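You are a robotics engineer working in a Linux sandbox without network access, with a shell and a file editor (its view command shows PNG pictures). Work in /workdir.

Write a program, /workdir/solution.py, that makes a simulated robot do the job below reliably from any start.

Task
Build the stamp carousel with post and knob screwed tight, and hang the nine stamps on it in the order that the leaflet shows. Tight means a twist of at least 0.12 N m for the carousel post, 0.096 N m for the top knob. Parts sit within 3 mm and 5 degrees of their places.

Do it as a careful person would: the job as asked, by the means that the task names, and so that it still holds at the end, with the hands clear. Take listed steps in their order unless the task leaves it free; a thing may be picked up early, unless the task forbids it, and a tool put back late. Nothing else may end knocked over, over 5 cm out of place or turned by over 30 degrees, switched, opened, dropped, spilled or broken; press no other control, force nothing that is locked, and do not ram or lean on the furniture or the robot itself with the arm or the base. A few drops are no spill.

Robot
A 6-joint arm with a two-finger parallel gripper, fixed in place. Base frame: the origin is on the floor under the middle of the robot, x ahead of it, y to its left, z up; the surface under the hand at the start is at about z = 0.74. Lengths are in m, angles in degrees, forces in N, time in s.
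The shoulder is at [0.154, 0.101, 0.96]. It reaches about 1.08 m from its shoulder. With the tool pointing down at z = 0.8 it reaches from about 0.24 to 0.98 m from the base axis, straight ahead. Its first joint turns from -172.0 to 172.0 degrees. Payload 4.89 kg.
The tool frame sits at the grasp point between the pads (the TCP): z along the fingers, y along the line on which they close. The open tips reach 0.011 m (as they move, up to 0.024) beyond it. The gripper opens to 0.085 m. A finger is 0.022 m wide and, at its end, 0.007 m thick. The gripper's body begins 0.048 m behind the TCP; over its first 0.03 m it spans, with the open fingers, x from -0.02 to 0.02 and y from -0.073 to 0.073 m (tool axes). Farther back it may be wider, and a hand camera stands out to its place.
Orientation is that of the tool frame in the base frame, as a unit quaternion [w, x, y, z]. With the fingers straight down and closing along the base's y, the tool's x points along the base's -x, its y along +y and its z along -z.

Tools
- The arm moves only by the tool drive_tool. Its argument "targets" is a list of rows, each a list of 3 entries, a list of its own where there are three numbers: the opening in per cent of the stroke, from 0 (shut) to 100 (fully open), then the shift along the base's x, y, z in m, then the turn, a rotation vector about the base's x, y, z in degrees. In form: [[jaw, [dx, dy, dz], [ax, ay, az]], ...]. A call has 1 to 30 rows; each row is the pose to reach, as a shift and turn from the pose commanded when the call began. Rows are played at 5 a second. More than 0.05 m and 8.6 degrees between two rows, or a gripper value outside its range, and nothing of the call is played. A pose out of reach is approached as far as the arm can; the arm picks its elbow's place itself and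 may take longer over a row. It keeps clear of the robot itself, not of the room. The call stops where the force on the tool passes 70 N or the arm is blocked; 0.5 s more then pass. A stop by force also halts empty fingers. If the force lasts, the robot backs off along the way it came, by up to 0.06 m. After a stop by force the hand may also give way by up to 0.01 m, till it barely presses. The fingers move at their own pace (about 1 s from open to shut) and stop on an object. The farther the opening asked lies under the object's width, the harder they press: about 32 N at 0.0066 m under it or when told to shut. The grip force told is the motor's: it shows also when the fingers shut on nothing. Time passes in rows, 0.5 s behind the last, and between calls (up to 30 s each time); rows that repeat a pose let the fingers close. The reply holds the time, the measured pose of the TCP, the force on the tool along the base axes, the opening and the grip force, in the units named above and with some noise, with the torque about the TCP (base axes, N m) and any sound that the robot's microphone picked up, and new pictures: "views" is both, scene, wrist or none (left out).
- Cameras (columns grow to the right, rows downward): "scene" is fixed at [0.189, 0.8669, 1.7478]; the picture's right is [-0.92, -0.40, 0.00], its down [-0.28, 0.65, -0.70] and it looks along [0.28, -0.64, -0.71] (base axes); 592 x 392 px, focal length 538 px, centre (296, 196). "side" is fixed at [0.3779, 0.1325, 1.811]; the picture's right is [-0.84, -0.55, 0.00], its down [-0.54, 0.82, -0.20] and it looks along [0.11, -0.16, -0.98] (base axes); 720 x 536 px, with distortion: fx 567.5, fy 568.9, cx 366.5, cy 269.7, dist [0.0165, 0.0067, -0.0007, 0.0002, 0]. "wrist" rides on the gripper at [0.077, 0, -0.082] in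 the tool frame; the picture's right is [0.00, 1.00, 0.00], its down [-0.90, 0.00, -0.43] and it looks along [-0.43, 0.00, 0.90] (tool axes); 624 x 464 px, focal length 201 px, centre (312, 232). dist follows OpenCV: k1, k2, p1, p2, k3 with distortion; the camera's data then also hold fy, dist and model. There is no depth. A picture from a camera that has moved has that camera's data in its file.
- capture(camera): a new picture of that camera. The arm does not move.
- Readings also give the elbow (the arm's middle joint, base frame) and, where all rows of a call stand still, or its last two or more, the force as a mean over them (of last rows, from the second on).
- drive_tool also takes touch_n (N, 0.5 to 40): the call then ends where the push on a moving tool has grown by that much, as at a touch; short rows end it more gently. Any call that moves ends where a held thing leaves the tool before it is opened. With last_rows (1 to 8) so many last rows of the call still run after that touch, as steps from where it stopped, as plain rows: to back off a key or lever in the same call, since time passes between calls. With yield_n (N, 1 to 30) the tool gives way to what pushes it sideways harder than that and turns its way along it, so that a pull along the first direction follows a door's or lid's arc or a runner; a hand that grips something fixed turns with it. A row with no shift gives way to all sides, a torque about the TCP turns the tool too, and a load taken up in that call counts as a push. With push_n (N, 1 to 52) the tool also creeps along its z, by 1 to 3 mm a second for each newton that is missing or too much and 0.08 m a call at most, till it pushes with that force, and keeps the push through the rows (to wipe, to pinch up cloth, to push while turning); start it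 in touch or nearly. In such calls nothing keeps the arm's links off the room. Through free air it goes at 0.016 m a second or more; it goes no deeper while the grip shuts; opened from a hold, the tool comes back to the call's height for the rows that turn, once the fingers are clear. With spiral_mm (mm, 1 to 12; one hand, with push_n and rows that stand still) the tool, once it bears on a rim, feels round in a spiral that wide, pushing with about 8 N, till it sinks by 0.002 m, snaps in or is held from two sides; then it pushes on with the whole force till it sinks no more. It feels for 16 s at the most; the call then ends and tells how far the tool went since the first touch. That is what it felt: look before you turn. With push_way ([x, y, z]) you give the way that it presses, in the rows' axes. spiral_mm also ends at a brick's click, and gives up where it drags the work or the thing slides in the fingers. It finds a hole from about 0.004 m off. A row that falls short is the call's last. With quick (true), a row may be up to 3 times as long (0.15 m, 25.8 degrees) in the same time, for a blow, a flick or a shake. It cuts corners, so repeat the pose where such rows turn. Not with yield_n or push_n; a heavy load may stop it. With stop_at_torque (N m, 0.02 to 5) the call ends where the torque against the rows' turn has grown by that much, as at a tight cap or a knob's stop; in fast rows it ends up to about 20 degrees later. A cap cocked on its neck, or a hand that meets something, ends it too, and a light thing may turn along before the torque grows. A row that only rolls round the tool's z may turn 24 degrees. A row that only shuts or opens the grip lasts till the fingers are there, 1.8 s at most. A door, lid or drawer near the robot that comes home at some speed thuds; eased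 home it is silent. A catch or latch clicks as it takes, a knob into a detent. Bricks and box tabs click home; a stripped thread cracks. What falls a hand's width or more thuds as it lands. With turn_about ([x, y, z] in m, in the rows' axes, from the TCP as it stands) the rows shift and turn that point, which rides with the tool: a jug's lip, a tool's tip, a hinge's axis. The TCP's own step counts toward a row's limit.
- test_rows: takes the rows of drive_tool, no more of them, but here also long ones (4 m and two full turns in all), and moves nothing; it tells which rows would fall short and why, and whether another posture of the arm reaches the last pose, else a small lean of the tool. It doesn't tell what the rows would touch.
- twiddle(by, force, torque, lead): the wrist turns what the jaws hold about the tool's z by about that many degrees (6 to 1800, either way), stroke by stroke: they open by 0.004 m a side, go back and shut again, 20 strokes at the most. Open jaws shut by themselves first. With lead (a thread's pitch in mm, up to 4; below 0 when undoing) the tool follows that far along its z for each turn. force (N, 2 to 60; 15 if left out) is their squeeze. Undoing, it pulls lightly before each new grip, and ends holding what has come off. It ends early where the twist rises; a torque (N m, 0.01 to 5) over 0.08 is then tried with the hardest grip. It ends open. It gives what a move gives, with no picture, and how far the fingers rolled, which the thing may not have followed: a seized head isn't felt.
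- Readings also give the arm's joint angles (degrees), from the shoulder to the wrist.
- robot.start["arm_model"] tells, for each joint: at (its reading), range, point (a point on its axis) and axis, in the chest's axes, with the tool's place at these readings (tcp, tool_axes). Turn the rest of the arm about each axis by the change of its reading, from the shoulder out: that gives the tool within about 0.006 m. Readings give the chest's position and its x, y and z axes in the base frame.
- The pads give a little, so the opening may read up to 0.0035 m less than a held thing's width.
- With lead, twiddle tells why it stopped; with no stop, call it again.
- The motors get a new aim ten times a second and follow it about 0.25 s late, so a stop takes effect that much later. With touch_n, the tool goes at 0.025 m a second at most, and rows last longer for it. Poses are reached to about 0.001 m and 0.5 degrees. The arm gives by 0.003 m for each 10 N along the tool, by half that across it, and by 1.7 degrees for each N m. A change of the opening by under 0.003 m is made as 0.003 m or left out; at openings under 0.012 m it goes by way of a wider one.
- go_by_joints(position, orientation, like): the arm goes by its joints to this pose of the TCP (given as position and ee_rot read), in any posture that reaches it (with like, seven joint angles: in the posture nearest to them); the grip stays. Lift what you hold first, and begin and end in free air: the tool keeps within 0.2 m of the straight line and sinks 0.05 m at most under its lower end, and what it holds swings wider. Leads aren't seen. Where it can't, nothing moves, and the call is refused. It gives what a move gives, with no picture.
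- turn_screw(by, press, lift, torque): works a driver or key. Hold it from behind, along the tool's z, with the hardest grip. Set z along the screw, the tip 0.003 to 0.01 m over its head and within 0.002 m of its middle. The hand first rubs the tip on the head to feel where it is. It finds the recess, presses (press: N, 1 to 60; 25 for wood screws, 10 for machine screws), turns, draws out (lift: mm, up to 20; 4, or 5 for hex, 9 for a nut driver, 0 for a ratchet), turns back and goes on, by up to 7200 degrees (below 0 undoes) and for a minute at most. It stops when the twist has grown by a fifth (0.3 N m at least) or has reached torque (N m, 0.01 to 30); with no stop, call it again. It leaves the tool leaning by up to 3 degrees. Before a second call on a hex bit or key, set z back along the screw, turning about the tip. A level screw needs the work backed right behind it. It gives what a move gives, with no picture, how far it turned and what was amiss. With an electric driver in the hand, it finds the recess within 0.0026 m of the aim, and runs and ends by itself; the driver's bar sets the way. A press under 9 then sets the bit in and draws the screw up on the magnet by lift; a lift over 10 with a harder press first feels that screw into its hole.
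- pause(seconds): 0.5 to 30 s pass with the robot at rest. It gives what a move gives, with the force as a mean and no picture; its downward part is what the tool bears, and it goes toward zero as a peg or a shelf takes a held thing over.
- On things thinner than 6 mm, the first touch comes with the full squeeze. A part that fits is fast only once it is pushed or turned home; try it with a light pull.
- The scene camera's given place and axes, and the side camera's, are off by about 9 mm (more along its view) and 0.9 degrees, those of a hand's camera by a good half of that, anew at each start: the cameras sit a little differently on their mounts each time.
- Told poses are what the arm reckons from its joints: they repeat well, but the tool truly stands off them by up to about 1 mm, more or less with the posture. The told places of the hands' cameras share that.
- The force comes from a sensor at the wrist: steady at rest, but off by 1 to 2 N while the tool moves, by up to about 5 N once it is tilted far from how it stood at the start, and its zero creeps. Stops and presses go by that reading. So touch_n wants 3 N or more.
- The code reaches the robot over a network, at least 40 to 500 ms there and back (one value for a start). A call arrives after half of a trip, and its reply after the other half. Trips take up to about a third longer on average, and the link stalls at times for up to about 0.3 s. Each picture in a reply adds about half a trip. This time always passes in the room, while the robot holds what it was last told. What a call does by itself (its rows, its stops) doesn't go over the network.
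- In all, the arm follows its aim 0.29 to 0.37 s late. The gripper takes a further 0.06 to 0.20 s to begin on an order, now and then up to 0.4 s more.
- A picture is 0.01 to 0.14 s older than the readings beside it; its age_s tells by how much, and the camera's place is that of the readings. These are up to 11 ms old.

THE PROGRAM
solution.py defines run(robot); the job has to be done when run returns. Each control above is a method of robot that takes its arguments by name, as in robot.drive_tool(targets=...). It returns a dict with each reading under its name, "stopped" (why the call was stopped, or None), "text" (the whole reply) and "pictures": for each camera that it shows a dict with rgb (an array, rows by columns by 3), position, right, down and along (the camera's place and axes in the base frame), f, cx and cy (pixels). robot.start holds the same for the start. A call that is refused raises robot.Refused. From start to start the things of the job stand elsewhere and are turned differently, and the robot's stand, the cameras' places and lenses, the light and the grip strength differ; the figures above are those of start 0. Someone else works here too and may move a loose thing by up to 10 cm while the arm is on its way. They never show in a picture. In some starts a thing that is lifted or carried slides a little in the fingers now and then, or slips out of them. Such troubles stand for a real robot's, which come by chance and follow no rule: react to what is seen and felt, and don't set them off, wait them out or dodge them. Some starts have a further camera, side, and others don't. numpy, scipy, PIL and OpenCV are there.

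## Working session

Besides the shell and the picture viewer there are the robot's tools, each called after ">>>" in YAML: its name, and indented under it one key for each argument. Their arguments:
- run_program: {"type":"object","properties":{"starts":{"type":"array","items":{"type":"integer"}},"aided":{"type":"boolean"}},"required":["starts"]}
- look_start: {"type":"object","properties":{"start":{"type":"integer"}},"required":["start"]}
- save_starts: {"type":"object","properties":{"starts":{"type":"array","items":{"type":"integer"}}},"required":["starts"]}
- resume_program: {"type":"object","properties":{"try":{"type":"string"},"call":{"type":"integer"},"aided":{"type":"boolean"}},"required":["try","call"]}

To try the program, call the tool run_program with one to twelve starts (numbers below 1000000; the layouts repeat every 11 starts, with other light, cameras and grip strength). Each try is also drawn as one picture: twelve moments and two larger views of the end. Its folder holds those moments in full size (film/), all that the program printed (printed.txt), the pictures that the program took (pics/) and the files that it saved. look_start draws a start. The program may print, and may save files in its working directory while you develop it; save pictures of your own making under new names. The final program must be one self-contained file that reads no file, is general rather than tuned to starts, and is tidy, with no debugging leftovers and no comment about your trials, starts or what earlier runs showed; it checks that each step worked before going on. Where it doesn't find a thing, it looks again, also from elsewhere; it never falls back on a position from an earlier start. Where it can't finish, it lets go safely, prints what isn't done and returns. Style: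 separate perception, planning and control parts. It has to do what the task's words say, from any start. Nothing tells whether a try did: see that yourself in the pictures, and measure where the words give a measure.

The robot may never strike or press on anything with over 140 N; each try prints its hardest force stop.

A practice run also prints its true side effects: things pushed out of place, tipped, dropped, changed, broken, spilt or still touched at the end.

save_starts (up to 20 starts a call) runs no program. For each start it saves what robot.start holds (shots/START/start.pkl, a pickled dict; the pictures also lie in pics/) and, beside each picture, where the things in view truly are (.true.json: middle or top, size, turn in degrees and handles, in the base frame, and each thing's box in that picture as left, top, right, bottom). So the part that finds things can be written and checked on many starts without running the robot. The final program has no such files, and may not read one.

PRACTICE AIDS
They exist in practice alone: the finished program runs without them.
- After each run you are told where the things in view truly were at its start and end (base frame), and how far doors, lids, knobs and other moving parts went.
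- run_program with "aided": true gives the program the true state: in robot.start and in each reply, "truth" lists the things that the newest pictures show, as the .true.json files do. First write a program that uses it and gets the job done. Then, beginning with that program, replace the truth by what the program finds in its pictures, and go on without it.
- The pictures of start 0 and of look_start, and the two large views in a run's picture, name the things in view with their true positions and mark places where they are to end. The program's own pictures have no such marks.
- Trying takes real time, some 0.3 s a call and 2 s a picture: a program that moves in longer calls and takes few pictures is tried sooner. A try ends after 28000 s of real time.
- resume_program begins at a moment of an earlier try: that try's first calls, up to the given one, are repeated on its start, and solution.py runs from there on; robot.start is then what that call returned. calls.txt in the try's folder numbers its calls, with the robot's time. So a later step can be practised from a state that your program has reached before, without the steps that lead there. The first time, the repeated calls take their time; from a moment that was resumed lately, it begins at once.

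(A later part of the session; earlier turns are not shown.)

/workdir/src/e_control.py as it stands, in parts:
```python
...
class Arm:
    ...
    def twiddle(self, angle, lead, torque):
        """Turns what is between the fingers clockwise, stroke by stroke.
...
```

```bash
cd /workdir && cat src/f_job.py
```

```text
# ======================================================================================
# The job
# ======================================================================================

# From the leaflet: the stamps of each disc in the order of hanging, each with the number of its
# keyhole, counted anticlockwise from the one that faces the reader.
LOWER_STAMPS = {"blue": 4, "green": 3, "yellow": 2, "orange": 1, "red": 0}
UPPER_STAMPS = {"white": 3, "teal": 2, "purple": 1, "pink": 0}

# Heights over the board in the finished carousel.
STUD_TOP = 30 * MM
POST_SEAT = 22 * MM
POST_TOP = POST_SEAT + POST.height
ROD_SHOULDER = POST_TOP - 8 * MM
LARGE_DISC_SEAT = POST_SEAT + 60 * MM
SPACER_SEAT = LARGE_DISC_SEAT + LARGE_DISC.height
SMALL_DISC_SEAT = SPACER_SEAT + SPACER.height
KNOB_SEAT = SMALL_DISC_SEAT + SMALL_DISC.height + 0.5 * MM
STAMP_HANG = 46.5 * MM

SEATED = 1.8 * MM
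FOOT_CREEP = 0.6  # Degrees by which tightening takes the foot along.
CLEAR_RADIUS = 0.115
LOOK_HEIGHT = 0.25
TRIES = 6
KEEP = "keep"  # Stands for the lean to set a part down at, where it is to stay in the hand.


@dataclass(frozen=True)
class Thread:
    """Where a screwed part comes on and where it ends, its thread, and the twists asked for and accepted."""
    entry: float
    seat: float
    travel: float
    lead_mm: float
    torque: float
    least_torque: float


POST_THREAD = Thread(STUD_TOP, POST_SEAT, travel=5 * MM, lead_mm=1.25, torque=0.15, least_torque=0.05)
KNOB_THREAD = Thread(POST_TOP, KNOB_SEAT, travel=6.5 * MM, lead_mm=1.0, torque=0.2, least_torque=0.125)


def is_small(shift):
    """Whether a part that is seen this far from its place counts as in it."""
    return shift is not None and length(shift[:2]) < 2.5 * MM and abs(shift[2]) < 3.5 * MM


class Job:
    """The steps of the leaflet, each checked and tried again where it fails."""

    def __init__(self, robot):
        self.sight = Sight(np.eye(4))
        self.arm = Arm(robot, self.sight)
        self.reach = Reach(robot.start)
        self.foot = Part("foot", FOOT, "black", loose=False)
        self.post = Part("post", POST, "steel")
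        self.large_disc = Part("large disc", LARGE_DISC, "white")
        self.small_disc = Part("small disc", SMALL_DISC, "white")
        self.spacer = Part("spacer", SPACER, "black")
        self.knob = Part("knob", KNOB, "black")
        self.stamps = {colour: Part(f"{colour} stamp", STAMP, colour) for colour in [*LOWER_STAMPS, *UPPER_STAMPS]}
        self.parts = [self.foot, self.large_disc, self.small_disc, *self.stamps.values(),
                      self.spacer, self.knob, self.post]
        self.keyholes = {self.large_disc: LOWER_STAMPS, self.small_disc: UPPER_STAMPS}
        self.scene = self.planner = None
        self.steps = [
            (self.post, self.mount_post),
            (self.large_disc, self.mount_large_disc),
            *[(self.stamps[colour], self.hang) for colour in LOWER_STAMPS],
            (self.spacer, self.mount_spacer),
            (self.small_disc, self.mount_small_disc),
            (self.knob, self.mount_knob),
            *[(self.stamps[colour], self.hang) for colour in UPPER_STAMPS],
        ]
        self.done, self.tries = set(), dict.fromkeys(self.parts, 0)
        self.sightings = {}

    @property
    def axis(self):
        """Where the carousel's axis meets the board."""
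        return self.foot.pose[:3, 3]

    @property
    def front(self):
        """The bearing of the carousel's side that faces the reader."""
        return self.scene.bench.front - FOOT_CREEP

    # ---- Getting to know the place ----

    def find_the_board(self):
        """Goes over the board until it sees all of it. Returns the view and the board."""
        high = TABLE_HEIGHT + 0.32
        view = View(self.arm.reply, self.sight)
        elsewhere = [(0.55, 0.0), (0.5, 0.35), (0.5, -0.35), (0.75, 0.0)]
        for _ in range(8):
            board = find_board(view)
            if board is None and not elsewhere:
                break
            spot = elsewhere.pop(0) if board is None else board[1].mean(0) - (0.03, 0)
            hand = self.arm.hand
            if board is not None and length(hand[:3] - (*spot, high)) < 0.04:
                return view, board
            self.arm.move([shifted(hand, max(high - hand[2], 0) * UP), np.array([*spot, high, 0, 0])], 0.045)
            view = self.arm.look()
        raise Trouble("the work board was not found")

    def look_from(self, stations):
        """Views from hand poses given about the carousel's foot, as far as they can be reached."""
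        views = []
        for station in stations:
            hand = self.reach.within(shifted(np.array(station, float), self.axis))
            if self.planner.gap([hand, hand], self.arm.opening) > LEAST_GAP:
                self.travel(hand, lowest=min(station[2], LOOK_HEIGHT))
                views.append(self.arm.look())
        return views

    def look_across(self, place):
        """A view of a place from above, with the camera on another side than now."""
        for yaw in sorted(self.arm.hand[3] + np.array([-90, 90]), key=abs):
            views = self.look_from([(*(place - self.axis)[:2], LOOK_HEIGHT + 0.01, yaw, 0)])
            if views:
                return views
        return []

    def survey(self):
        """Calibrates the camera on board and foot, then finds all parts."""
        overview, (colour, corners) = self.find_the_board()
        self.sight.palette = Palette(colour)
        bench = Bench(corners, TABLE_HEIGHT + BOARD_THICKNESS)
        places = bench.places(6 * MM, bench.centre, 0.35)
        self.foot.pose, rating = search([(overview, overview.cover())], self.foot, [], places)
        if rating < Scene.FOUND:
            raise Trouble("the carousel's foot was not found")
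        self.planner = Planner(self.reach, bench, self.parts)
        around = self.look_from([(0, -0.26, 0.27, 0, 0), (0.04, -0.03, 0.26, 0, 28),
                                 (0, 0.26, 0.27, 0, 0), (-0.03, 0, 0.26, 0, -25)])
        turning = self.look_from([(0, 0, 0.23, yaw, 0) for yaw in (120, 30, -60, -150)])
        views, edges = [overview, *around, *turning], bench.edges()
        height, support = calibrate(self.sight, views, [self.foot, *edges], bench.height, [6 * MM] * 3 + [0.7] * 3)
        if support < 0.4:
            raise Trouble("the camera could not be calibrated")
        # Turning about the tool's own axis is free of the arm's errors, so it has the last word.
        calibrate(self.sight, turning, [self.foot, *edges], height, [2 * MM, 2 * MM, 1e-6, 0.3, 0.3, 1e-3])
        bench = Bench(corners_of(edges), height)
        bench.survey(views)
        self.scene, self.planner = Scene(bench, self.parts), Planner(self.reach, bench, self.parts)
        self.scene.review(views)
        if self.scene.lost():
            self.look_round(views)
        if self.post.pose is not None and lean_of(self.post.pose) < 30:
            self.parts.append(Part("peg", PEG, "wood", self.post.pose.copy(), loose=False))

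    def look_round(self, views=()):
        """Looks over the whole table, and again from other sides while a part is missing. Returns all views."""
        under_disc = [(*-0.17 * heading(yaw)[:2], 0.17, yaw, 30) for yaw in (-100, 0, 100) if not self.large_disc.loose]
        for stations in ([(0, -0.25, 0.28, 0, 0), (0, 0.25, 0.28, 0, 0)], under_disc,
                         [(0.02, 0.12, 0.27, 90, 0), (0.02, -0.12, 0.27, -90, 0)],
                         [(0.05, -0.3, 0.25, -150, 0), (-0.14, 0, 0.25, 0, 15), (0.05, 0.3, 0.25, 130, 0)]):
            views = [*views, *self.look_from(stations)]
            self.scene.review(views)
            if not self.scene.lost():
                break
        return views

    def look_over(self):
        """Looks at the carousel from four sides: where it stands, how it is turned and what hangs on it."""
        yaws = np.array([135, 45, -45, -135]) * (1 if self.arm.hand[3] > 0 else -1)
        views = self.look_from([(*-0.07 * heading(yaw)[:2], LOOK_HEIGHT + 0.01, yaw, 0) for yaw in yaws])
        self.scene.follow_carousel(views)
        self.follow_discs(views)
        for stamp in self.stamps.values():
            if not stamp.loose:
                shift = self.misplacement(views, stamp)
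                if not is_small(shift):
                    self.reopen(stamp, shift)
        for disc in self.keyholes:
            most = 1.6 * MM if self.tries[disc] < TRIES - 2 else 3 * MM
            if len(self.hung_on(disc)) == disc.shape.slots and self.is_turned(disc, most):
                self.done.discard(disc)
        return views

    def follow_discs(self, views):
        for disc in self.keyholes:
            if not disc.loose:
                self.scene.follow_turn(views, disc, self.hung_on(disc))

    def turn_of(self, disc):
        return wrap(bearing(disc.pose[:3, 0]) - self.front)

    def is_turned(self, disc, most):
        """Whether a disc's keyholes stand farther than that from their places."""
        return abs(np.radians(self.turn_of(disc))) * disc.shape.slot_radius > most

    def hung_on(self, disc):
        return [self.stamps[colour] for colour in self.keyholes[disc] if not self.stamps[colour].loose]

    def misplacement(self, views, part):
        """How far a mounted part is seen from its place, up the post or along its slot; None if it is not seen."""
        way = unit((part.middle - self.axis) * [1, 1, 0]) + 0.3 * UP if part.shape is STAMP else UP
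        shift, rating = self.scene.measure(views, part, np.outer([0, 4, 8, 12], way) * MM)
        return shift if rating > 0.8 else None

    def reopen(self, part, shift):
        """Notes that a part has to be mounted again, and where it is if that is known."""
        part.pose, part.loose = None if shift is None else frame(shift) @ part.pose, True
        self.done.discard(part)

    # ---- Taking and setting down ----

    def travel(self, goal, opening=None, lowest=0.0):
        load = self.arm.load
        widest = load.width if load else max(opening or 0, self.arm.opening)
        waypoints = self.planner.route(self.arm.hand, goal, widest, load, lowest)
        if opening is not None:
            self.arm.opening = opening
        self.arm.move(waypoints, 0.03 if load else 0.045)

    def approach(self, part, choose):
        """Brings the hand before a part and looks, until the part is where the grasp expects it.

        choose() gives the grasp for the part's pose as it is then known, and what is to follow.
        """
        views, sure = self.sightings.pop(part, []), False
        for _ in range(8):
            if part.pose is None:
                self.look_round()
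            if part.pose is None:
                raise Trouble("it was not found")
            grasp, sequel = choose()
            hover = drawn_back(grasp.hand, self.axis[2])
            if sure and np.all(np.abs(hover - self.arm.hand) < [0.015, 0.015, 0.015, 16, 6]):
                self.arm.opening = grasp.opening
                self.arm.trim(hover)
                return grasp, sequel
            self.travel(hover, grasp.opening)
            view, believed, missing = self.arm.look(), part.pose, self.scene.lost()
            self.scene.review([view], part.middle, skip=part)
            views = [view] if self.scene.shows([view], part) is False else views + [view]
            sure = self.scene.follow(part, views)
            if not sure:
                part.pose = believed if part.pose is None else part.pose
                views = [view, *self.look_across(part.middle)]
                self.scene.follow(part, views)
            if any(other not in missing for other in self.scene.lost()):
                self.look_round()
                sure = False
        raise Trouble("it could not be made out for sure")

    def take(self, grasp):
        arm, load = self.arm, grasp.load
        hover = arm.hand
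        if arm.feel(grasp.hand, 5.0, 5 * MM):
            if length(arm.hand[:3] - grasp.hand[:3]) > 6 * MM:
                arm.move([hover], 0.02)
                raise Trouble("the fingers met something on the way")
            arm.move([shifted(arm.hand, 2.5 * MM * UP)])
        grip, width = invert(arm.tool) @ load.part.pose, arm.set_opening(0)
        if not (width > 6 * MM if load.rough else -4.5 * MM < width - load.width < 3 * MM):
            arm.set_opening(grasp.opening)
            arm.move([hover], 0.02)
            raise Trouble("the fingers did not close on it")
        if load.rough:
            arm.load = replace(load, grip=grip, width=width)
        else:
            arm.load = replace(load, grip=centred(grip, grasp.height))
        self.reopen(load.part, None)

    def check_grip(self):
        """Looks how the load lies in the fingers now. Returns the view."""
        load, view = self.arm.load, self.arm.look()
        grip, support = fit_grip(view, load.part, load.grip)
        if support < (0.62 if load.part.shape is KNOB else 0.4):
            load.rough = True
            raise Trouble("it does not lie in the fingers as it should")
        load.grip = grip
        return view

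    def let_go(self):
        """Opens the fingers, draws back and looks at what it left."""
        arm = self.arm
        arm.set_opening((arm.load.width if arm.load else arm.reply["width"] - 8 * MM) + RELEASE)
        arm.move([drawn_back(arm.hand, self.axis[2])], 0.02)
        return arm.look()

    def set_down(self, lean):
        """Sets the load down in the open at that lean, or with None as it is held."""
        arm, load = self.arm, self.arm.load
        plan = self.planner.set_down(load, arm.hand, lean)
        if plan is None:
            raise Trouble("there is no room to set it down")
        spot, placed = plan
        self.travel(shifted(placed, CARRY_HEIGHT * UP))
        if lean is not None:
            self.check_grip()
            placed = resting(load, spot, placed[3], pitch_for(load.grip, lean))
            arm.move([shifted(placed, CARRY_HEIGHT * UP)], 0.02)
        if arm.feel(shifted(placed, 0.015 * UP), 4.0, 5 * MM):
            arm.move([shifted(placed, CARRY_HEIGHT * UP)], 0.02)
            self.scene.review([arm.look()], spot, skip=load.part)
            raise Trouble("something lies where it was to be set down")
        arm.feel(shifted(placed, -10 * MM * UP), 3.5, 2.5 * MM)
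        load.part.pose = hand_frame(placed) @ load.grip
        self.scene.follow(load.part, [self.let_go()])

    def restage(self, part):
        """Moves a part into the open, and stands it up or brings it nearer to that."""
        grasp, lean = self.approach(part, lambda: self.planner.restaging(part, self.arm.hand))
        self.take(grasp)
        self.set_down(lean)

    def fetch(self, part, pitch=0, then_yaw=0):
        """Takes a part as mounting needs it, standing it up or moving it first where it must."""
        def choose():
            if lean_of(part.pose) < 30:
                for grasp in self.planner.grasps(part, [pitch], [self.arm.hand[3]] * 2 + [then_yaw])[:1]:
                    return grasp, KEEP
            return self.planner.restaging(part, self.arm.hand)

        for _ in range(6):
            grasp, lean = self.approach(part, choose)
            self.take(grasp)
            if lean == KEEP:
                return
            self.set_down(lean)
        raise Trouble("it could not be stood up")

    def clear_away(self, in_the_way):
        """Moves the loose parts that are in the way into the open."""
        for _ in range(len(self.parts)):
            blockers = [part for part in self.parts if part.loose and part.pose is not None and in_the_way(part)]
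            if not blockers:
                return
            self.restage(min(blockers, key=lambda part: length(part.middle - self.arm.hand[:3])))

    # ---- Mounting ----

    def fixed_parts(self):
        return [part for part in self.parts if not part.loose]

    def line_up(self, entry, seat):
        """Brings the load upright over the stud or rod whose top is at `entry`, to go down to `seat`."""
        arm, load, shape = self.arm, self.arm.load, self.arm.load.part.shape

        def hands(height, yaws):
            return holding(load.grip, self.axis + height * UP, yaws)

        def facing_front(near_yaw):
            if not isinstance(shape, Disc):
                return near_yaw
            spin = bearing((hand_frame(hands(0, [near_yaw])[0]) @ load.grip)[:3, 0])
            return near_yaw + wrap(self.front - spin, shape.slot_pitch)

        for _ in range(3):
            yaws = np.unique([round(facing_front(yaw), 1) for yaw in YAWS])
            ways = list(zip(hands(entry + 0.018, yaws), hands(seat, yaws)))
            gaps = [self.planner.delivery_gap(way, load, self.fixed_parts()) for way in ways]
            above, _ = best_of(ways, gaps, (np.abs(yaws - arm.hand[3]) + np.abs(yaws)) / 120)
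            self.travel(above)
            view = self.check_grip()
            if shape is not POST or not self.scene.follow_carousel([view], least=2 * MM):
                break
        yaw = facing_front(above[3])
        start, seated = hands(entry + 0.010, [yaw])[0], hands(seat, [yaw])[0]
        if self.planner.gap([start, seated], load.width, load, self.fixed_parts()) < 0:
            raise Trouble("it has shifted too far in the fingers")
        arm.trim(start)

    def lower(self, seat, force=4.0):
        """Lowers the load until it touches. Returns its height over the board there."""
        def height():
            return self.arm.load_pose[2, 3] - self.axis[2]

        if not self.arm.feel(shifted(self.arm.hand, (seat - 6 * MM - height()) * UP), force):
            raise Trouble("it finds no seat")
        if height() > seat + SEATED:
            self.check_grip()
        return height()

    def slip_on(self, seat):
        """Lowers the load over the rod until it rests at `seat`."""
        self.line_up(POST_TOP, seat)
        unstrained, height = self.arm.force, self.lower(seat)
        for width in (2 * MM, 3 * MM, 4 * MM, 4 * MM):
            if height < seat + SEATED:
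                break
            if height > ROD_SHOULDER - 4 * MM:
                self.arm.wriggle_down(width)
            else:
                self.arm.give_way(unstrained)
            height = self.lower(seat, 6.0)
        if height > seat + SEATED:
            raise Trouble("it does not go down")

    def start_thread(self, thread):
        """Sets the load on its thread and turns it a little, until a light pull shows that the thread has taken."""
        arm, seat = self.arm, thread.seat + thread.travel
        for width in (None, None, 3 * MM, 4 * MM):
            self.line_up(thread.entry, seat)
            unstrained = arm.force
            self.lower(seat)
            if width:
                arm.wriggle_down(width)
            arm.give_way(unstrained)
            arm.wrench(self.axis, 45, thread.torque)
            if arm.feel(shifted(arm.hand, 4 * MM * UP), 4.0, MM):
                return
            arm.move([shifted(arm.hand, 0.015 * UP)], 0.01)
        raise Trouble("its thread does not take")

    def leave_at(self, part, pose):
        """Lets a mounted part go and checks that it sits at that pose."""
        part.pose, part.loose = pose, False
        views = [self.let_go()]
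        self.follow_discs(views)
        if is_small(self.misplacement(views, part)):
            return
        views = self.look_over()
        if not part.loose:
            shift = self.misplacement(views, part)
            if is_small(shift):
                return
            self.reopen(part, shift)
        raise Trouble("it is not seen in its place")

    def seat(self, height):
        return frame(self.axis + height * UP, self.front)

    def screw_on(self, part, thread):
        """Sets a part on its thread and turns it until that gets hard, with the hand true over the axis."""
        arm, (height, bite, width) = self.arm, part.shape.grips[0]

        def over_axis(yaw):
            return np.array([*(self.axis + (thread.seat + height - bite + finger_tip(width)) * UP), yaw, 0])

        if part.loose:
            self.fetch(part)
            self.start_thread(thread)
            part.pose, part.loose = self.seat(thread.seat), False
            arm.set_opening(width + 12 * MM)
        else:
            self.travel(drawn_back(over_axis(0), self.axis[2]), width + 12 * MM)
        for _ in range(8):
            arm.trim(over_axis(0))
            stop, twist = arm.twiddle(540, thread.lead_mm, thread.torque)
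            if stop:
                break
        self.let_go()
        if "nothing" in stop:
            self.reopen(part, None)
        if twist < thread.least_torque:
            raise Trouble(f"its thread does not draw tight: {stop or 'it turns on and on'}")

    def check_screwed_down(self, part):
        shift = self.misplacement(self.look_over(), part)
        if shift is not None and shift[2] > 3 * MM:
            raise Trouble("it is not screwed right down")

    def mount_post(self, post):
        self.clear_away(lambda part: part is not post and room(part, self.axis[None] + ring(0.03, 0.04)) < 0.02)
        self.screw_on(post, POST_THREAD)
        self.tighten_post()
        self.check_screwed_down(post)

    def tighten_post(self):
        """The thin rod slips in the fingers, so the last turn is made on the thick sleeve."""
        arm, point, swing = self.arm, self.axis + (POST_SEAT + 0.051) * UP, 24.0

        def on_sleeve(yaw):
            hand = np.array([*point, yaw, 38.0])
            return shifted(hand, -12 * MM * hand_frame(hand)[:3, 2])

        ways = [[drawn_back(on_sleeve(yaw), self.axis[2]), on_sleeve(yaw), on_sleeve(yaw - swing),
                 drawn_back(on_sleeve(yaw - swing), self.axis[2])] for yaw in YAWS]
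        gaps = [self.planner.gap(way, 0.04, near=[self.post]) for way in ways]
        hover, start, _, _ = best_of(ways, gaps, np.abs(YAWS - swing / 2) / 60)
        self.travel(hover, 0.04)
        arm.trim(hover)
        tight = False
        for _ in range(3):
            if tight or arm.feel(start, 5.0, 5 * MM):
                break
            tight = arm.set_opening(0) > 18 * MM and arm.tighten(point, swing) > POST_THREAD.torque
            arm.set_opening(0.04)
        arm.move([drawn_back(arm.hand, self.axis[2])], 0.02)
        if not tight:
            raise Trouble("it is not tight")

    def mount_large_disc(self, disc):
        def under_the_disc(part):
            radii = length((apply(part.pose, part.shape.skin) - self.axis)[:, :2])
            return not isinstance(part.shape, Disc) and radii.min() < CLEAR_RADIUS

        self.clear_away(under_the_disc)
        self.fetch(disc, pitch=-32, then_yaw=-90)
        self.slip_on(LARGE_DISC_SEAT)
        self.leave_at(disc, self.seat(LARGE_DISC_SEAT))

    def mount_spacer(self, spacer):
        self.fetch(spacer)
        self.slip_on(SPACER_SEAT)
        self.leave_at(spacer, self.seat(SPACER_SEAT))

    def mount_small_disc(self, disc):
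        self.fetch(disc)
        self.slip_on(SMALL_DISC_SEAT)
        self.leave_at(disc, self.seat(SMALL_DISC_SEAT))

    def mount_knob(self, knob):
        self.screw_on(knob, KNOB_THREAD)
        self.check_screwed_down(knob)

    def disc_of(self, stamp):
        return self.large_disc if stamp.colour in LOWER_STAMPS else self.small_disc

    def keyhole(self, stamp):
        """Where a stamp's bottom is when it hangs, and the way out of its keyhole."""
        disc = self.disc_of(stamp)
        outwards = heading(bearing(disc.pose[:3, 0]) + self.keyholes[disc][stamp.colour] * disc.shape.slot_pitch)
        return disc.pose[:3, 3] + disc.shape.slot_radius * outwards + (Disc.PLATE - STAMP_HANG) * UP, outwards

    def pitch_over(self, disc):
        """The pitch at which the hand gets at the heads of a disc's stamps."""
        return 30 if disc is self.large_disc and not self.small_disc.loose else 0

    def hang(self, stamp):
        """Slides a stamp's neck in through its slot and lowers its head into the keyhole."""
        arm, disc = self.arm, self.disc_of(stamp)
        seat, outwards = self.keyhole(stamp)
        raised = seat + 11.5 * MM * UP - 0.5 * MM * outwards
        outside = raised + 0.045 * outwards
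        lane = np.linspace(outside, raised, 5)
        facing = bearing(outwards) - 180
        self.clear_away(lambda part: part is not stamp and room(part, lane, STAMP.radius) < 8 * MM)
        self.fetch(stamp, self.pitch_over(disc), wrap(facing))
        load = arm.load
        yaws = facing + np.add.outer([-360, -180, 0, 180, 360], [-20, -10, 0, 10, 20]).ravel()
        ways = list(zip(*(holding(load.grip, spot, yaws) for spot in (outside, raised, seat))))
        gaps = [self.planner.delivery_gap(way, load, self.fixed_parts()) for way in ways]
        costs = np.abs(wrap(yaws - facing, 180)) / 15 + np.abs(yaws - arm.hand[3]) / 180
        yaw = best_of(yaws, gaps, costs)
        self.travel(holding(load.grip, outside, [yaw])[0])
        self.check_grip()
        before, inside, seated = (holding(load.grip, spot, [yaw])[0] for spot in (outside, raised, seat))
        if self.planner.gap([before, inside, seated], load.width, load, self.fixed_parts()) < 2 * MM:
            raise Trouble("it has shifted too far in the fingers")
        arm.trim(before)
        if arm.feel(inside, 4.0, 3 * MM) and length(arm.hand[:3] - inside[:3]) > 2 * MM:
            arm.move([before], 0.01)
            raise Trouble("it does not go into its slot")
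        arm.feel(shifted(seated, -2 * MM * UP), 3.0, 2 * MM)
        if self.is_turned(disc, 1.2 * MM):
            self.turn_back(disc, seat)
        self.leave_at(stamp, frame(self.keyhole(stamp)[0]))

    def turn_back(self, disc, seat):
        """Draws a disc that has turned back, by the stamp that the hand holds at that seat in it."""
        start, turn = self.arm.hand, self.turn_of(disc)
        for angle in np.linspace(0, -turn, 2 + int(abs(turn) / 8))[1:]:
            if self.arm.feel(shifted(start, apply(about(self.axis, angle), seat[None])[0] - seat), 4.0, 2 * MM):
                break
        reached = seat + self.arm.hand[:3] - start[:3]
        motion = about(self.axis, bearing(reached - self.axis) - bearing(seat - self.axis))
        for part in [disc, *self.hung_on(disc)]:
            part.pose = motion @ part.pose

    def true_up(self, disc):
        """Takes hold of one of the stamps that hang in a disc, to turn the disc back."""
        pitches = np.array([1, 1.4]) * self.pitch_over(disc)
        grasps = [grasp for stamp in self.hung_on(disc) for grasp in self.planner.grasps(stamp, pitches, [0])[:1]]
        if not grasps:
            raise Trouble("it has turned, and there is no room to turn it back")
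        grasp = min(grasps, key=lambda grasp: abs(grasp.hand[3]))
        stamp, hover = grasp.load.part, drawn_back(grasp.hand, self.axis[2])
        self.travel(hover, grasp.opening)
        self.arm.trim(hover)
        self.take(replace(grasp, hand=shifted(grasp.hand, 2 * MM * UP)))
        self.turn_back(disc, self.keyhole(stamp)[0])
        self.leave_at(stamp, frame(self.keyhole(stamp)[0]))
        self.done.add(stamp)

    # ---- The whole ----

    def free_the_hand(self):
        """Sets down what the hand holds: upright if it can, else as it is held, else on what is right below."""
        arm = self.arm
        for lean in (0, None, None):
            if arm.load and (lean is None or not arm.load.rough):
                with reporting("While setting down"):
                    self.set_down(lean)
        if arm.load:
            with reporting("While lowering"):
                arm.feel(shifted(arm.hand, (self.axis[2] + 0.025 - arm.hand[2]) * UP))
        if arm.load or arm.reply["width"] < 0.03:
            arm.set_opening(max(arm.reply["width"] + RELEASE, 0.04))

    def recover(self, part):
        """Frees the hand and takes stock after a part's step has failed."""
        self.scene.upset = True
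        self.free_the_hand()
        with reporting("While looking round"):
            views = self.look_over()
            if part.loose and part.pose is not None:
                views += self.look_across(part.middle)
                self.scene.follow(part, views, np.inf)
            self.sightings = {part: self.look_round(views)}

    def next_step(self):
        """The first step that is still to be done; a part of the stack that is missing ends the work."""
        for part, step in self.steps:
            if part not in self.done and self.tries[part] < TRIES:
                return part, self.true_up if part in self.keyholes and self.hung_on(part) else step
            if part not in self.done and part.loose and part.shape is not STAMP:
                break
        return None

    def build(self):
        while self.next_step():
            part, step = self.next_step()
            self.tries[part] += 1
            with reporting(part.name):
                step(part)
                self.done.add(part)
            if part not in self.done:
                self.recover(part)
            if not self.next_step():
                self.look_over()

    def withdraw(self):
        if self.scene:
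            self.free_the_hand()
            self.travel(np.array([*(self.axis + (-0.15, 0, 0.3)), 0, 0]), lowest=LOOK_HEIGHT)


def run(robot):
    job = Job(robot)
    for stage in ((job.survey, job.build), (job.withdraw,)):
        with reporting("Stopped"):
            for action in stage:
                action()
    left = [part.name for part, _ in job.steps if part not in job.done]
    print(f"Not done: {', '.join(left)}." if left else "The carousel is built and all nine stamps hang on it.")
```

```bash
cd /workdir && cat src/e_control.py && cat dev/res.sh dev/res2.py dev/debug.py
```

```text
# ======================================================================================
# Control
# ======================================================================================

class Arm:
    """Moves the hand, keeps the latest readings and watches over what it holds."""

    ROWS_PER_CALL = 20

    def __init__(self, robot, sight):
        self.robot, self.sight, self.reply = robot, sight, robot.start
        self.opening = STROKE
        self.load = None
        self.bumped = False

    @property
    def tool(self):
        return tool_frame(self.reply)

    @property
    def hand(self):
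        tool, joints = self.tool, self.reply["joint angles"]
        rough_yaw = joints[0] - joints[-1]
        yaw = rough_yaw + wrap(bearing(tool[:3, 1]) - 90 - rough_yaw)
        return np.array([*tool[:3, 3], yaw, np.degrees(np.arctan2(tool[:3, 2] @ heading(yaw), -tool[2, 2]))])

    @property
    def force(self):
        return np.array(self.reply["ft_force"])

    @property
    def load_pose(self):
        return self.tool @ self.load.grip

    def _call(self, control, **arguments):
        try:
            self.reply = getattr(self.robot, control)(**arguments)
        except self.robot.Refused as refusal:
            raise Trouble(f"the robot refused: {refusal}") from refusal
        stopped = self.reply["stopped"] or ("out of reach" if "out of reach" in self.reply["text"] else "")
        if self.load and ("left the tool" in stopped or self.reply["width"] < self.load.width - 6 * MM):
            self.load = None
            raise Trouble("it slipped out of the fingers")
        return stopped

    def _row(self, shift=(0, 0, 0), turn=(0, 0, 0)):
        return [float(100 * self.opening / STROKE), [float(v) for v in shift], [float(v) for v in turn]]

    def _play(self, hands, **options):
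        """Plays the poses as rows. Returns why it was stopped, or an empty text."""
        for first in range(0, len(hands), self.ROWS_PER_CALL):
            tool, frames = self.tool, hand_frame(hands[first:first + self.ROWS_PER_CALL])
            turns = Rotation.from_matrix(frames[:, :3, :3] @ tool[:3, :3].T).as_rotvec(degrees=True)
            rows = [self._row(shift, turn) for shift, turn in zip(frames[:, :3, 3] - tool[:3, 3], turns)]
            stopped = self._call("drive_tool", targets=rows + rows[-1:], **options)
            if stopped:
                return stopped
        return ""

    def move(self, waypoints, step=0.035):
        """Goes through free air, pausing at each corner so as not to cut it; by feel if the last move was stopped."""
        hands, here = [], self.hand
        for waypoint in waypoints:
            if waypoint is waypoints[-1] or np.any(np.abs(waypoint - here) > [MM, MM, MM, 0.5, 0.5]):
                hands += [*between([here, waypoint], step, 7.5), waypoint, waypoint]
                here = waypoint
        stopped = self._play(np.array(hands[:-1]), **({"touch_n": 15} if self.bumped else {}))
        self.bumped = bool(stopped) or length(self.hand[:3] - here[:3]) > 5 * MM
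        if self.bumped:
            raise Trouble(f"the hand did not get to its goal: {stopped}")

    def trim(self, goal):
        """Sets the hand exactly on a pose that it is already close to."""
        for _ in range(3):
            if np.all(np.abs(goal - self.hand) < [0.25 * MM, 0.25 * MM, MM, 0.4, 0.25]):
                return
            self.move([goal], 0.02)

    def feel(self, goal, force=4.0, step=4 * MM):
        """Goes slowly to the goal or up to a touch. Returns whether it touched."""
        return bool(self._play(between([self.hand, goal], step, 3), touch_n=force))

    def give_way(self, unstrained):
        """Steps aside the way that the hand is pushed, given the force that it read in free air."""
        push = (self.force - unstrained) * [1, 1, 0]
        if length(push) > 2.5:
            self.move([shifted(self.hand, 0.3 * MM * push)], 0.01)

    def wriggle_down(self, width):
        """Feels round in a spiral, pressing lightly downwards, until the load sinks."""
        self._call("drive_tool", targets=[self._row()] * 3, push_n=6, push_way=[0, 0, -1], spiral_mm=width / MM)

    def set_opening(self, opening):
        """Opens or shuts the fingers in place. Returns the width between them."""
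        self.load, self.opening = None, min(opening, STROKE)
        self._call("drive_tool", targets=[self._row()] * 3)
        return self.reply["width"]

    def look(self):
        self._call("drive_tool", targets=[self._row()], views="wrist")
        return View(self.reply, self.sight)

    def twiddle(self, angle, lead, torque):
        """Turns what is between the fingers clockwise, stroke by stroke.

        Returns why it stopped early, if it did, and the twist that it met there.
        """
        self.load = None
        stopped = self._call("twiddle", by=angle, force=20, torque=torque, lead=lead)
        self.opening = self.reply["width"]
        slip = re.search(r"about (\d+\.\d+) N m", stopped)
        return stopped, float(slip[1]) if slip else torque * ("twist" in stopped)

    def wrench(self, axis, angle, torque):
        """Turns clockwise about the vertical through a point, up to the torque."""
        rows = [self._row(turn=(0, 0, -turned)) for turned in np.linspace(0, angle, 31)[1:]]
        pivot = (axis - self.hand[:3]) * [1, 1, 0]
        self._call("drive_tool", targets=rows, turn_about=pivot.tolist(), stop_at_torque=torque)

    def twist(self, axis):
        """The torque about the vertical through a point, as the wrist reads it."""
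        return self.reply["wrist_torque"][2] + np.cross(self.hand[:3] - axis, self.force)[2]

    def tighten(self, axis, angle):
        """Turns clockwise in small steps until the twist leaps at the thread's end. Returns the twist it held."""
        slack, twists = self.twist(axis), []
        for _ in range(int(angle / 2)):
            pivot = (axis - self.hand[:3]) * [1, 1, 0]
            rows = [self._row(turn=(0, 0, -turned)) for turned in (1, 2, 2, 2)]
            self._call("drive_tool", targets=rows, turn_about=pivot.tolist())
            twists.append(self.twist(axis) - slack)
            if len(twists) > 1 and twists[-1] > min(np.median(twists[:-1]) + 0.13, 0.36):
                break
        return np.convolve(twists, [0.5, 0.5], "valid").max()
#!/bin/sh
# usage: res.sh try pic 'python code using job'
cd /workdir
cat > dev/_res.py <<EOF

def _resume(robot):
    log,mount,col,bench,start=pickle.load(open('/workdir/runs/$1/log.pkl','rb'))
    class R: pass
    r0=robot.start; robot.start=dict(start); job=Job(robot); job.arm.reply=r0 if 'ee_rot' in r0 else log[$2-1][0]; job.arm.opening=job.arm.reply['width']
    job.sight.mount=mount; job.sight.palette=Palette(col)
    b=Bench.__new__(Bench); b.front=180.0; b.__dict__.update(bench)
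    q,parts,load=log[$2-1]
    for name,pose,loose in parts:
        if name not in [x.name for x in job.parts]: job.parts.append(Part('peg',PEG,'wood'))
        x=[x for x in job.parts if x.name==name][0]; x.pose=pose; x.loose=loose
        if not loose: job.done.add(x)
    job.scene=Scene(b,job.parts); job.planner=Planner(job.reach,b,job.parts)
    P={p.name.replace(' stamp',''):p for p in job.parts}
    if load:
        x=P[load[0].replace(' stamp','')]; job.arm.load=Load(x,load[1],job.arm.reply['width']); job.arm.opening=0.0
    $3
    print([p.name for p,_ in job.steps if p not in job.done])
_run0=_resume
EOF
sh dev/build.sh dbg dev/_res.py
# usage: res2.py try:call:pic:part[:all] ...   builds a harness that resumes right after a drop
import sys,os
T={}
for a in sys.argv[1:]:
    n,call,p,part,*rest=a.split(':')
    t=float([l for l in open(f'/workdir/runs/{n}/calls.txt') if l.split()[0]==call][0].split()[1]); T[t]=(n,int(p),part,bool(rest))
open('/workdir/dev/_res.py','w').write('''

def _resume(robot):
    T=%r; n,p,name,everything=T[min(T,key=lambda t:abs(t-robot.start['t']))]
    log,mount,col,bench,start=pickle.load(open('/workdir/runs/'+n+'/log.pkl','rb'))
    r0=robot.start; robot.start=dict(start); job=Job(robot); job.arm.reply=r0; job.arm.opening=job.arm.reply['width']
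    job.sight.mount=mount; job.sight.palette=Palette(col)
    b=Bench.__new__(Bench); b.front=180.0; b.__dict__.update(bench)
    q,parts,load=log[p-1]
    for nm,pose,loose in parts:
        if nm not in [x.name for x in job.parts]: job.parts.append(Part('peg',PEG,'wood'))
        x=[x for x in job.parts if x.name==nm][0]; x.pose=pose; x.loose=loose
        if not loose: job.done.add(x)
    job.scene=Scene(b,job.parts); job.planner=Planner(job.reach,b,job.parts)
    part={p.name.replace(' stamp',''):p for p in job.parts}[name]; part.pose=None
    if not everything: job.steps=job.steps[:1+[s[0] for s in job.steps].index(part)]
    job.recover(part); job.build(); job.withdraw()
    print('left',[p.name for p,_ in job.steps if p not in job.done])
_run0=_resume
'''%T)
os.system('cd /workdir && sh dev/build.sh dbg dev/_res.py')


# ---- dev instrumentation ----
import pickle, traceback, time as _time
_LOG=[]; _S={}
_TN={'foot':'carousel foot','post':'carousel post','large disc':'large slotted disc','small disc':'small slotted disc','spacer':'spacer tube','knob':'top knob'}
_LF=open('log.txt','w')
def _p(*a):
    j=_S.get('job'); print('%6.1f c%d p%d'%(j.arm.reply['t'] if j else 0,_S.get('n',0),_S.get('pic',0)),*a,file=_LF,flush=True)
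def _truth(name):
    t=_S.get('truth',{}).get(_TN.get(name,name.split()[0]+' wooden stamp')); return t
def _err(part,pose):
    t=_truth(part.name)
    if pose is None: return 'None'+(f" true {t['centre']} {t['tilt']}" if t else '')
    m=pose[:3,3]+pose[:3,2]*part.shape.height/2
    return f"{m.round(4).tolist()} lean {lean_of(pose):.1f}"+(f" spin {wrap(bearing(pose[:3,0])-180,part.shape.slot_pitch):.1f}" if isinstance(part.shape,Disc) else '')+(f" ERR {((m-t['centre'])*1e3).round(1).tolist()} tilt {t['tilt']} yaw {t['yaw']}" if t else '')
def _wrap(cls,name,after=None,before=None):
    f=cls[name] if isinstance(cls,dict) else getattr(cls,name)
    def g(*a,**k):
        b=before(*a,**k) if before else None
        t0=_time.process_time(); r=f(*a,**k); dt=_time.process_time()-t0
        if after: after(r,*a,**k)
        if dt>8 and name in('route','restaging','grasps','find'): _p('slow',name,round(dt,1))
        return r
    if isinstance(cls,dict): cls[name]=g
    else: setattr(cls,name,g)
_call0=Arm._call
def _call(self,control,**k):
    old=self.reply; held=self.load.part.name if self.load else None
    try: return _call0(self,control,**k)
    finally:
        r=self.reply; _S['n']=_S.get('n',0)+1
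        if r is not old:
            if r.get('pictures'):
                _S['pic']=_S.get('pic',0)+1
                _S['truth']={t['name']:t for t in r.get('truth',[])}
                q={a:b for a,b in r.items() if a not in('pictures','text')}; q['pictures']={'wrist':{a:b for a,b in r['pictures']['wrist'].items() if a!='rgb'}}
                j=_S['job']; _LOG.append((q,[(p.name,None if p.pose is None else p.pose.copy(),p.loose) for p in j.parts],self.load and (self.load.part.name,self.load.grip.copy())))
            extra=[l for l in r['text'].split('\n') if any(w in l for w in('sound','thud','click','crack','heard'))]
            if r['stopped'] or control=='twiddle' or extra or 'spiral_mm' in k: _p('  ',control,held,r['position'],r['ft_force'],r['width'],(r['stopped'] or '')[:60],r.get('fingers rolled',''),extra,r['text'].split('\n')[-1][:200] if 'spiral_mm' in k else '')
Arm._call=_call
_wrap(Scene,'_search',lambda r,*a:_S.update(best='%.2f'%r[1]))
_wrap(Scene,'find',lambda r,s,part,v,*a:(r is not None or not a) and _p(' find',part.name,len(v),_S['best'],_err(part,r)))
def _grip(r,v,part,e):
    d=r[0]; th=lambda g:np.degrees(np.arctan2(g[0,2],g[2,2])); h=part.shape.grips[0,0]; pt=lambda g:g[:3,3]+h*g[:3,2]
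    _p(' grip',part.name,'%.2f'%r[1],'d',((pt(d)-pt(e))*1e3).round(1).tolist(),'th %.1f'%wrap(th(d)-th(e)),'w',v.opening,_err(part,v.tool@d))
_wrap(globals(),'fit_grip',_grip)
_wrap(globals(),'calibrate',lambda r,s,*a:_p('calibrate',np.round(r,4),(s.mount[:3,3]*1e3).round(2),Rotation.from_matrix(s.mount[:3,:3]).as_rotvec(degrees=True).round(2),_err(a[1][0],a[1][0].pose)))
_wrap(Scene,'measure',lambda r,s,v,part,st:_p(' measure',part.name,len(v),'%.2f'%r[1],(r[0]*1e3).round(1).tolist(),_err(part,part.pose)))
_wrap(Scene,'follow_carousel',lambda r,s,v,**k:_p(' carousel',len(v),r,_err(s.parts[0],s.parts[0].pose)))
_wrap(Scene,'follow',lambda r,s,part,v,*a:_p(' follow',part.name,len(v),r,_S.get('best'),_err(part,part.pose)))
_wrap(Scene,'follow_turn',lambda r,s,v,d,st:_p(' turn',d.name,len(st),'%.1f'%wrap(bearing(d.pose[:3,0])-180),_truth(d.name) and 'true %.0f'%wrap(_truth(d.name)['yaw']+90,d.shape.slot_pitch)))
_wrap(Job,'take',lambda r,s,g:_p(' took',g.load.part.name,g.hand.round(3).tolist(),'ROUGH'*g.load.rough,'off',((s.arm.hand-g.hand)[:3]*1e3).round(1).tolist(),s.arm.reply['width'],s.arm.reply['ft_force']))
_wrap(Job,'set_down',before=lambda s,lean:_p(' set_down',s.arm.load.part.name,lean))
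for _n in('mount_post','mount_large_disc','mount_small_disc','mount_spacer','mount_knob','hang','true_up'): _wrap(Job,_n,before=lambda s,part:_p('==',part.name))
@contextlib.contextmanager
def reporting(title):
    try: yield
    except Exception as t:
        print(f"{title}: {t}.")
        _p('RECOVER',title,'Trouble:',t,[f.name for f in traceback.extract_tb(t.__traceback__) if f.name!='g'][2:])
        if not isinstance(t,Trouble): _p('CRASH',traceback.format_exc()); print('CRASH')
_wrap(Job,'look_round',before=lambda s,*a:_p('LOOK_ROUND',[p.name for p in s.scene.lost()]))
_wrap(Arm,'give_way',before=lambda s,u:_p('  give_way',(s.force-u).round(1)))
_wrap(Job,'start_thread',lambda r,s,t:_p(' threaded',((s.arm.load_pose[:3,3]-s.axis-t.entry*UP)*1e3).round(1).tolist(),s.arm.force))
_wrap(Job,'slip_on',lambda r,s,seat,**k:_p(' seated',((s.arm.load_pose[:3,3]-s.axis-seat*UP)*1e3).round(1).tolist(),s.arm.hand.round(3).tolist()))
_wrap(Arm,'tighten',lambda r,s,*a:_p(' tighten %.2f'%r,s.hand.round(3).tolist()))
_wrap(Arm,'twist',lambda r,s,*a:_p('  twist %.3f yaw %.1f'%(r,s.hand[3])))
for _n in('route','restaging','grasps'): _wrap(Planner,_n)
_wrap(Job,'__init__',lambda r,s,robot:_S.update(job=s))
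_run0=run
def run(robot):
    try: _run0(robot)
    except Exception:
        _p(traceback.format_exc()); print(traceback.format_exc()[-700:])
    finally:
        j=_S['job']; _p('END')
        pickle.dump((_LOG,j.sight.mount,j.sight.palette and j.sight.palette.board_colour,j.scene and j.scene.bench.__dict__,{k:v for k,v in robot.start.items() if k!='pictures'}),open('log.pkl','wb'))
```

```bash
cd /workdir && cp solution.py dev/final_v6.py && cp -r src dev/src_v6 && cat > dev/end031.py <<'EOF'
import numpy as np
off=dict(red=(-70,0),orange=(-21.6,-66.6),yellow=(56.6,-41.1),green=(56.6,41.1),blue=(-21.6,66.6),pink=(-46,0),purple=(0,-46),teal=(46,0),white=(0,46))
order=['red','orange','yellow','green','blue','pink','purple','teal','white']
D={
93:((647,-47,-91),[(577,-47),(625,-114),(704,-89),(705,-7),(626,19),(601,-48),(647,-95),(693,-48),(647,-1)]),
94:((748,-49,-91),[(678,-49),(726,-115),(805,-90),(804,-7),(726,18),(701,-49),(748,-95),(794,-48),(748,-2)]),
95:((747,51,-91),[(677,53),(724,-15),(803,9),(804,91),(726,118),(701,51),(748,5),(794,52),(747,98)]),
96:((747,-49,-91),[(677,-50),(726,-116),(804,-90),(804,-8),(725,17),(702,-50),(747,-96),(793,-49),(748,-3)]),
97:((747,-48,-91),[(677,-47),(724,-114),(803,-90),(805,-8),(727,19),(701,-48),(746,-95),(794,-49),(748,-2)]),
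98:((797,-98,-91),[(727,-96),(773,-165),(852,-141),(854,-59),(777,-31),(750,-98),(797,-144),(842,-97),(797,-51)]),
99:((598,3,-92),[(528,4),(575,-64),(654,-39),(655,43),(577,70),(551,3),(598,-43),(644,3),(597,49)]),
100:((697,-97,-91),[(627,-96),(675,-163),(753,-139),(754,-57),(676,-30),(650,-96),(696,-144),(743,-98),(698,-50)]),
101:((647,-98,-91),[(577,-98),(625,-165),(703,-139),(703,-57),(625,-32),(600,-97),(646,-145),(693,-100),(648,-52)]),
102:((747,-48,-91),[(676,-47),(724,-114),(803,-89),(803,-7),(725,19),(701,-47),(745,-94),(792,-49),(746,-2)]),
103:((647,52,-90),[(577,52),(625,-15),(703,11),(703,93),(625,118),(600,53),(646,6),(692,51),(648,98)]),
}
for s,(f,p) in D.items():
    p=np.array(p,float)-f[:2]; o=np.array([off[k] for k in order])
    a=np.radians(f[2]+90); R=np.array([[np.cos(a),-np.sin(a)],[np.sin(a),np.cos(a)]])
    print(s, 'table frame %.1f'%np.linalg.norm(p-o,axis=1).max(), 'foot frame %.1f'%np.linalg.norm(p-o@R.T,axis=1).max())
EOF
python3 dev/end031.py
```

```text
93 table frame 2.0 foot frame 2.2
94 table frame 1.1 foot frame 2.3
95 table frame 2.0 foot frame 2.1
96 table frame 1.4 foot frame 2.2
97 table frame 1.8 foot frame 1.0
98 table frame 2.5 foot frame 2.1
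99 table frame 1.5 foot frame 2.6
100 table frame 1.4 foot frame 1.0
101 table frame 2.0 foot frame 1.8
102 table frame 2.0 foot frame 1.8
103 table frame 1.4 foot frame 1.4
```

View /workdir/runs/031_start99/film.png

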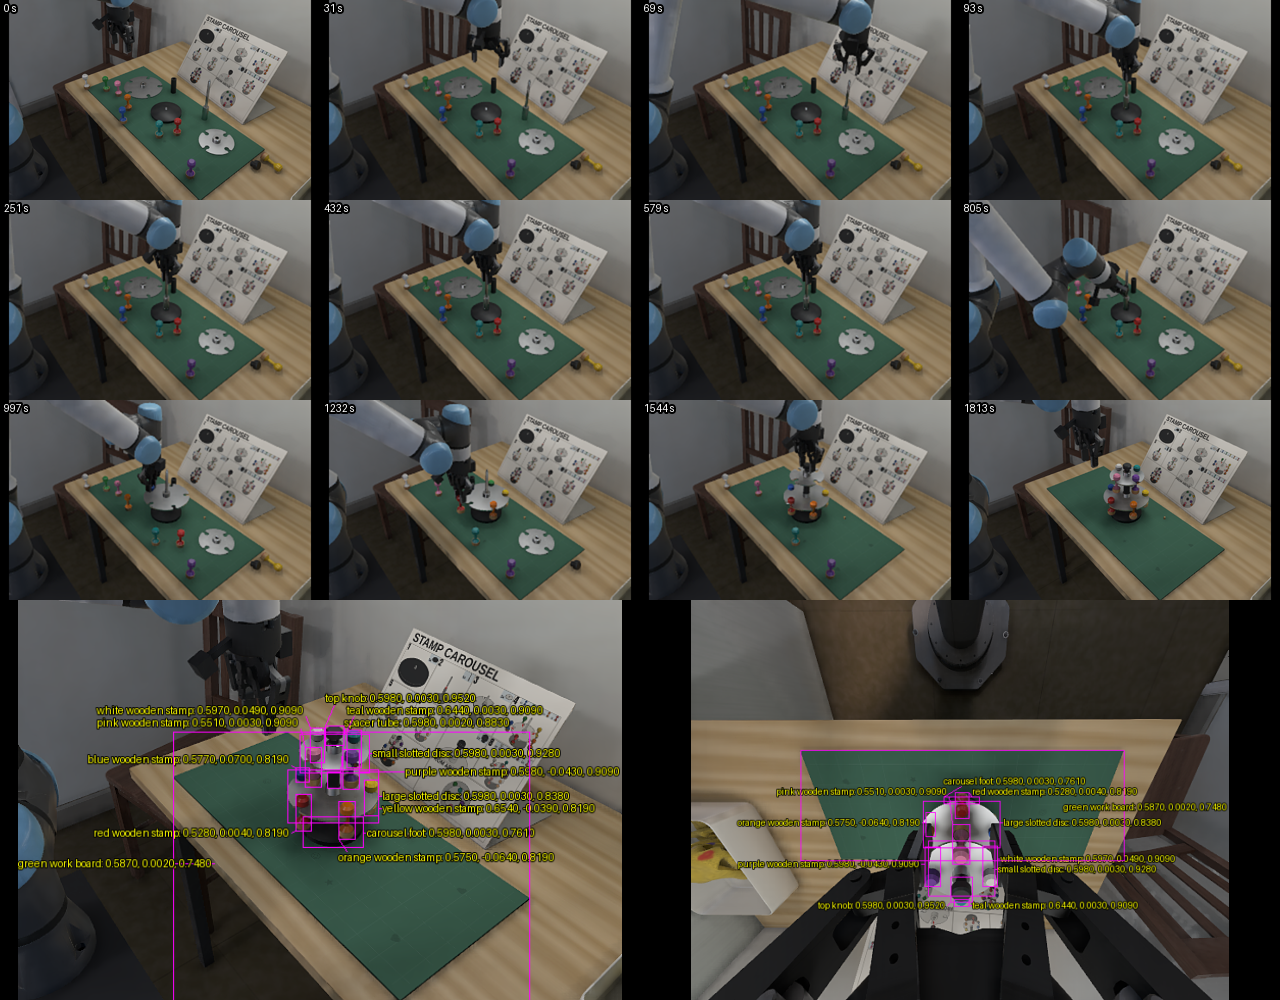

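```bash
cd /workdir && cat > solution.py <<'EOF'
def run(robot):
    r=robot.start
    print(r['text'])
    def post():
        q=robot.capture(camera='scene')
        for t in q.get('truth',[]):
            if t['name'] in('carousel post','carousel foot'): print('   ',t['name'],t['centre'],t['yaw'],t['tilt'])
    post()
    for k in range(3):
        r=robot.twiddle(by=540,force=20,torque=0.15,lead=1.25)
        print(r['text']); post()
EOF
```

```text
(no output)
```

>>> resume_program:
  try: "031_start99"
  call: 37
  aided: true

```text
start 99: the program ran to its end; ended at 224 s after 7 calls; force stops 0; side effects: none; picture: runs/032_start99/film.png
truly, at the start (base frame, m): spacer tube middle [0.712, 0.092, 0.781], turned -90.0 degrees; large slotted disc middle [0.633, 0.202, 0.756], turned -90.0 degrees; red wooden stamp middle [0.557, -0.108, 0.78], turned 58.0 degrees; orange wooden stamp middle [0.497, 0.116, 0.78], turned 59.0 degrees; yellow wooden stamp middle [0.703, -0.398, 0.753], turned 177.0 degrees; green wooden stamp middle [0.494, 0.282, 0.78], turned -44.0 degrees; blue wooden stamp middle [0.44, 0.064, 0.78], turned -36.0 degrees; small slotted disc middle [0.637, -0.223, 0.756], turned -90.0 degrees; pink wooden stamp middle [0.517, 0.221, 0.78], turned 25.0 degrees; purple wooden stamp middle [0.467, -0.27, 0.78], turned -5.0 degrees; teal wooden stamp middle [0.499, -0.078, 0.78], turned -98.0 degrees; white wooden stamp middle [0.435, 0.35, 0.78], turned -32.0 degrees; carousel post middle [0.692, -0.113, 0.835], turned -90.0 degrees; top knob middle [0.653, -0.371, 0.753], turned -159.0 degrees; carousel foot middle [0.597, 0.002, 0.761], turned -90.0 degrees; green work board middle [0.587, 0.002, 0.748],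 turned -90.0 degrees
truly, at the end (base frame, m): spacer tube middle [0.712, 0.092, 0.781], turned -90.0 degrees; large slotted disc middle [0.633, 0.202, 0.756], turned -90.0 degrees; red wooden stamp middle [0.557, -0.108, 0.78], turned 58.0 degrees; orange wooden stamp middle [0.497, 0.116, 0.78], turned 59.0 degrees; yellow wooden stamp middle [0.703, -0.398, 0.753], turned 177.0 degrees; green wooden stamp middle [0.494, 0.282, 0.78], turned -44.0 degrees; blue wooden stamp middle [0.44, 0.064, 0.78], turned -36.0 degrees; small slotted disc middle [0.637, -0.223, 0.756], turned -90.0 degrees; pink wooden stamp middle [0.517, 0.221, 0.78], turned 25.0 degrees; purple wooden stamp middle [0.467, -0.27, 0.78], turned -5.0 degrees; teal wooden stamp middle [0.499, -0.078, 0.78], turned -98.0 degrees; white wooden stamp middle [0.435, 0.35, 0.78], turned -32.0 degrees; carousel post middle [0.596, 0.001, 0.857], turned -60.0 degrees; top knob middle [0.653, -0.371, 0.753], turned -159.0 degrees; carousel foot middle [0.596, 0.001, 0.761], turned -92.0 degrees; green work board middle [0.587, 0.002, 0.748], turned -90.0 degrees
t: 103.4
position: [0.5982, 0.0022, 0.9208]
ee_rot: [0.002, -0.001, 1.0, 0.0]
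ft_force: [-0.1, 0.9, 0.1]
mean force: [-0.21, 0.76, 0.06]
wrist_torque: [-0.12, -0.02, 0.01]
width: 0.0218
grasp_force: 0.0
joint angles: [-14.2, 12.4, 0.0, 110.5, 123.0, 89.9, -14.3]
elbow: [0.15, -0.016, 1.3752]
joints allow a turn about the tool's z of: [190.0, -160.0]
chest position: [0.0001, 0.0001, 0.9601]
chest axes: [[1.0, 0.0, 0.0], [0.0, 1.0, 0.0], [0.0, 0.0, 1.0]]
    carousel post [0.597, 0.002, 0.862] -121.0 0
    carousel foot [0.597, 0.002, 0.761] -90.0 0
t: 143.1
position: [0.5976, 0.0021, 0.9185]
ee_rot: [0.004, -0.001, 1.0, 0.002]
ft_force: [-0.3, 0.1, -0.6]
mean force: [-0.06, -0.19, -0.52]
wrist_torque: [-0.02, -0.05, 0.01]
width: 0.0159
grasp_force: 0.0
joint angles: [-14.4, 12.3, 0.0, 111.0, 123.8, 89.7, -14.4]
elbow: [0.15, -0.016, 1.3752]
chest position: [0.0001, 0.0001, 0.9601]
chest axes: [[1.0, 0.0, 0.0], [0.0, 1.0, 0.0], [0.0, 0.0, 1.0]]
fingers rolled: 540.0
strokes: 5
    carousel post [0.597, 0.002, 0.86] 59.0 0
    carousel foot [0.597, 0.002, 0.761] -90.0 0
t: 183.1
position: [0.5968, 0.0019, 0.9169]
ee_rot: [0.007, 0.002, 1.0, 0.003]
ft_force: [-0.3, 0.9, 0.9]
mean force: [-0.15, 0.86, 0.84]
wrist_torque: [-0.12, -0.05, 0.0]
width: 0.0159
grasp_force: 0.2
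joint angles: [-14.5, 12.3, 0.0, 111.5, 124.5, 89.5, -14.2]
elbow: [0.149, -0.0161, 1.375]
chest position: [0.0001, 0.0001, 0.9601]
chest axes: [[1.0, 0.0, 0.0], [0.0, 1.0, 0.0], [0.0, 0.0, 1.0]]
fingers rolled: 540.0
strokes: 5
    carousel post [0.597, 0.002, 0.858] -120.0 0
    carousel foot [0.597, 0.002, 0.761] -90.0 0
t: 223.5
position: [0.6001, 0.0025, 0.9161]
ee_rot: [0.0, 0.975, 0.222, 0.006]
ft_force: [0.4, 0.3, 0.0]
mean force: [0.43, 0.52, 0.11]
wrist_torque: [-0.03, 0.06, 0.0]
width: 0.0166
grasp_force: 0.0
joint angles: [-14.3, 12.8, 0.0, 110.9, 124.3, 89.6, 140.0]
elbow: [0.1531, -0.016, 1.374]
chest position: [0.0001, 0.0001, 0.9601]
chest axes: [[1.0, 0.0, 0.0], [0.0, 1.0, 0.0], [0.0, 0.0, 1.0]]
fingers rolled: 490.0
strokes: 5
stopped: it turns too hard, or the strokes slip, at about 0.10 N m
    carousel post [0.596, 0.001, 0.857] -60.0 0
    carousel foot [0.596, 0.001, 0.761] -92.0 0
```

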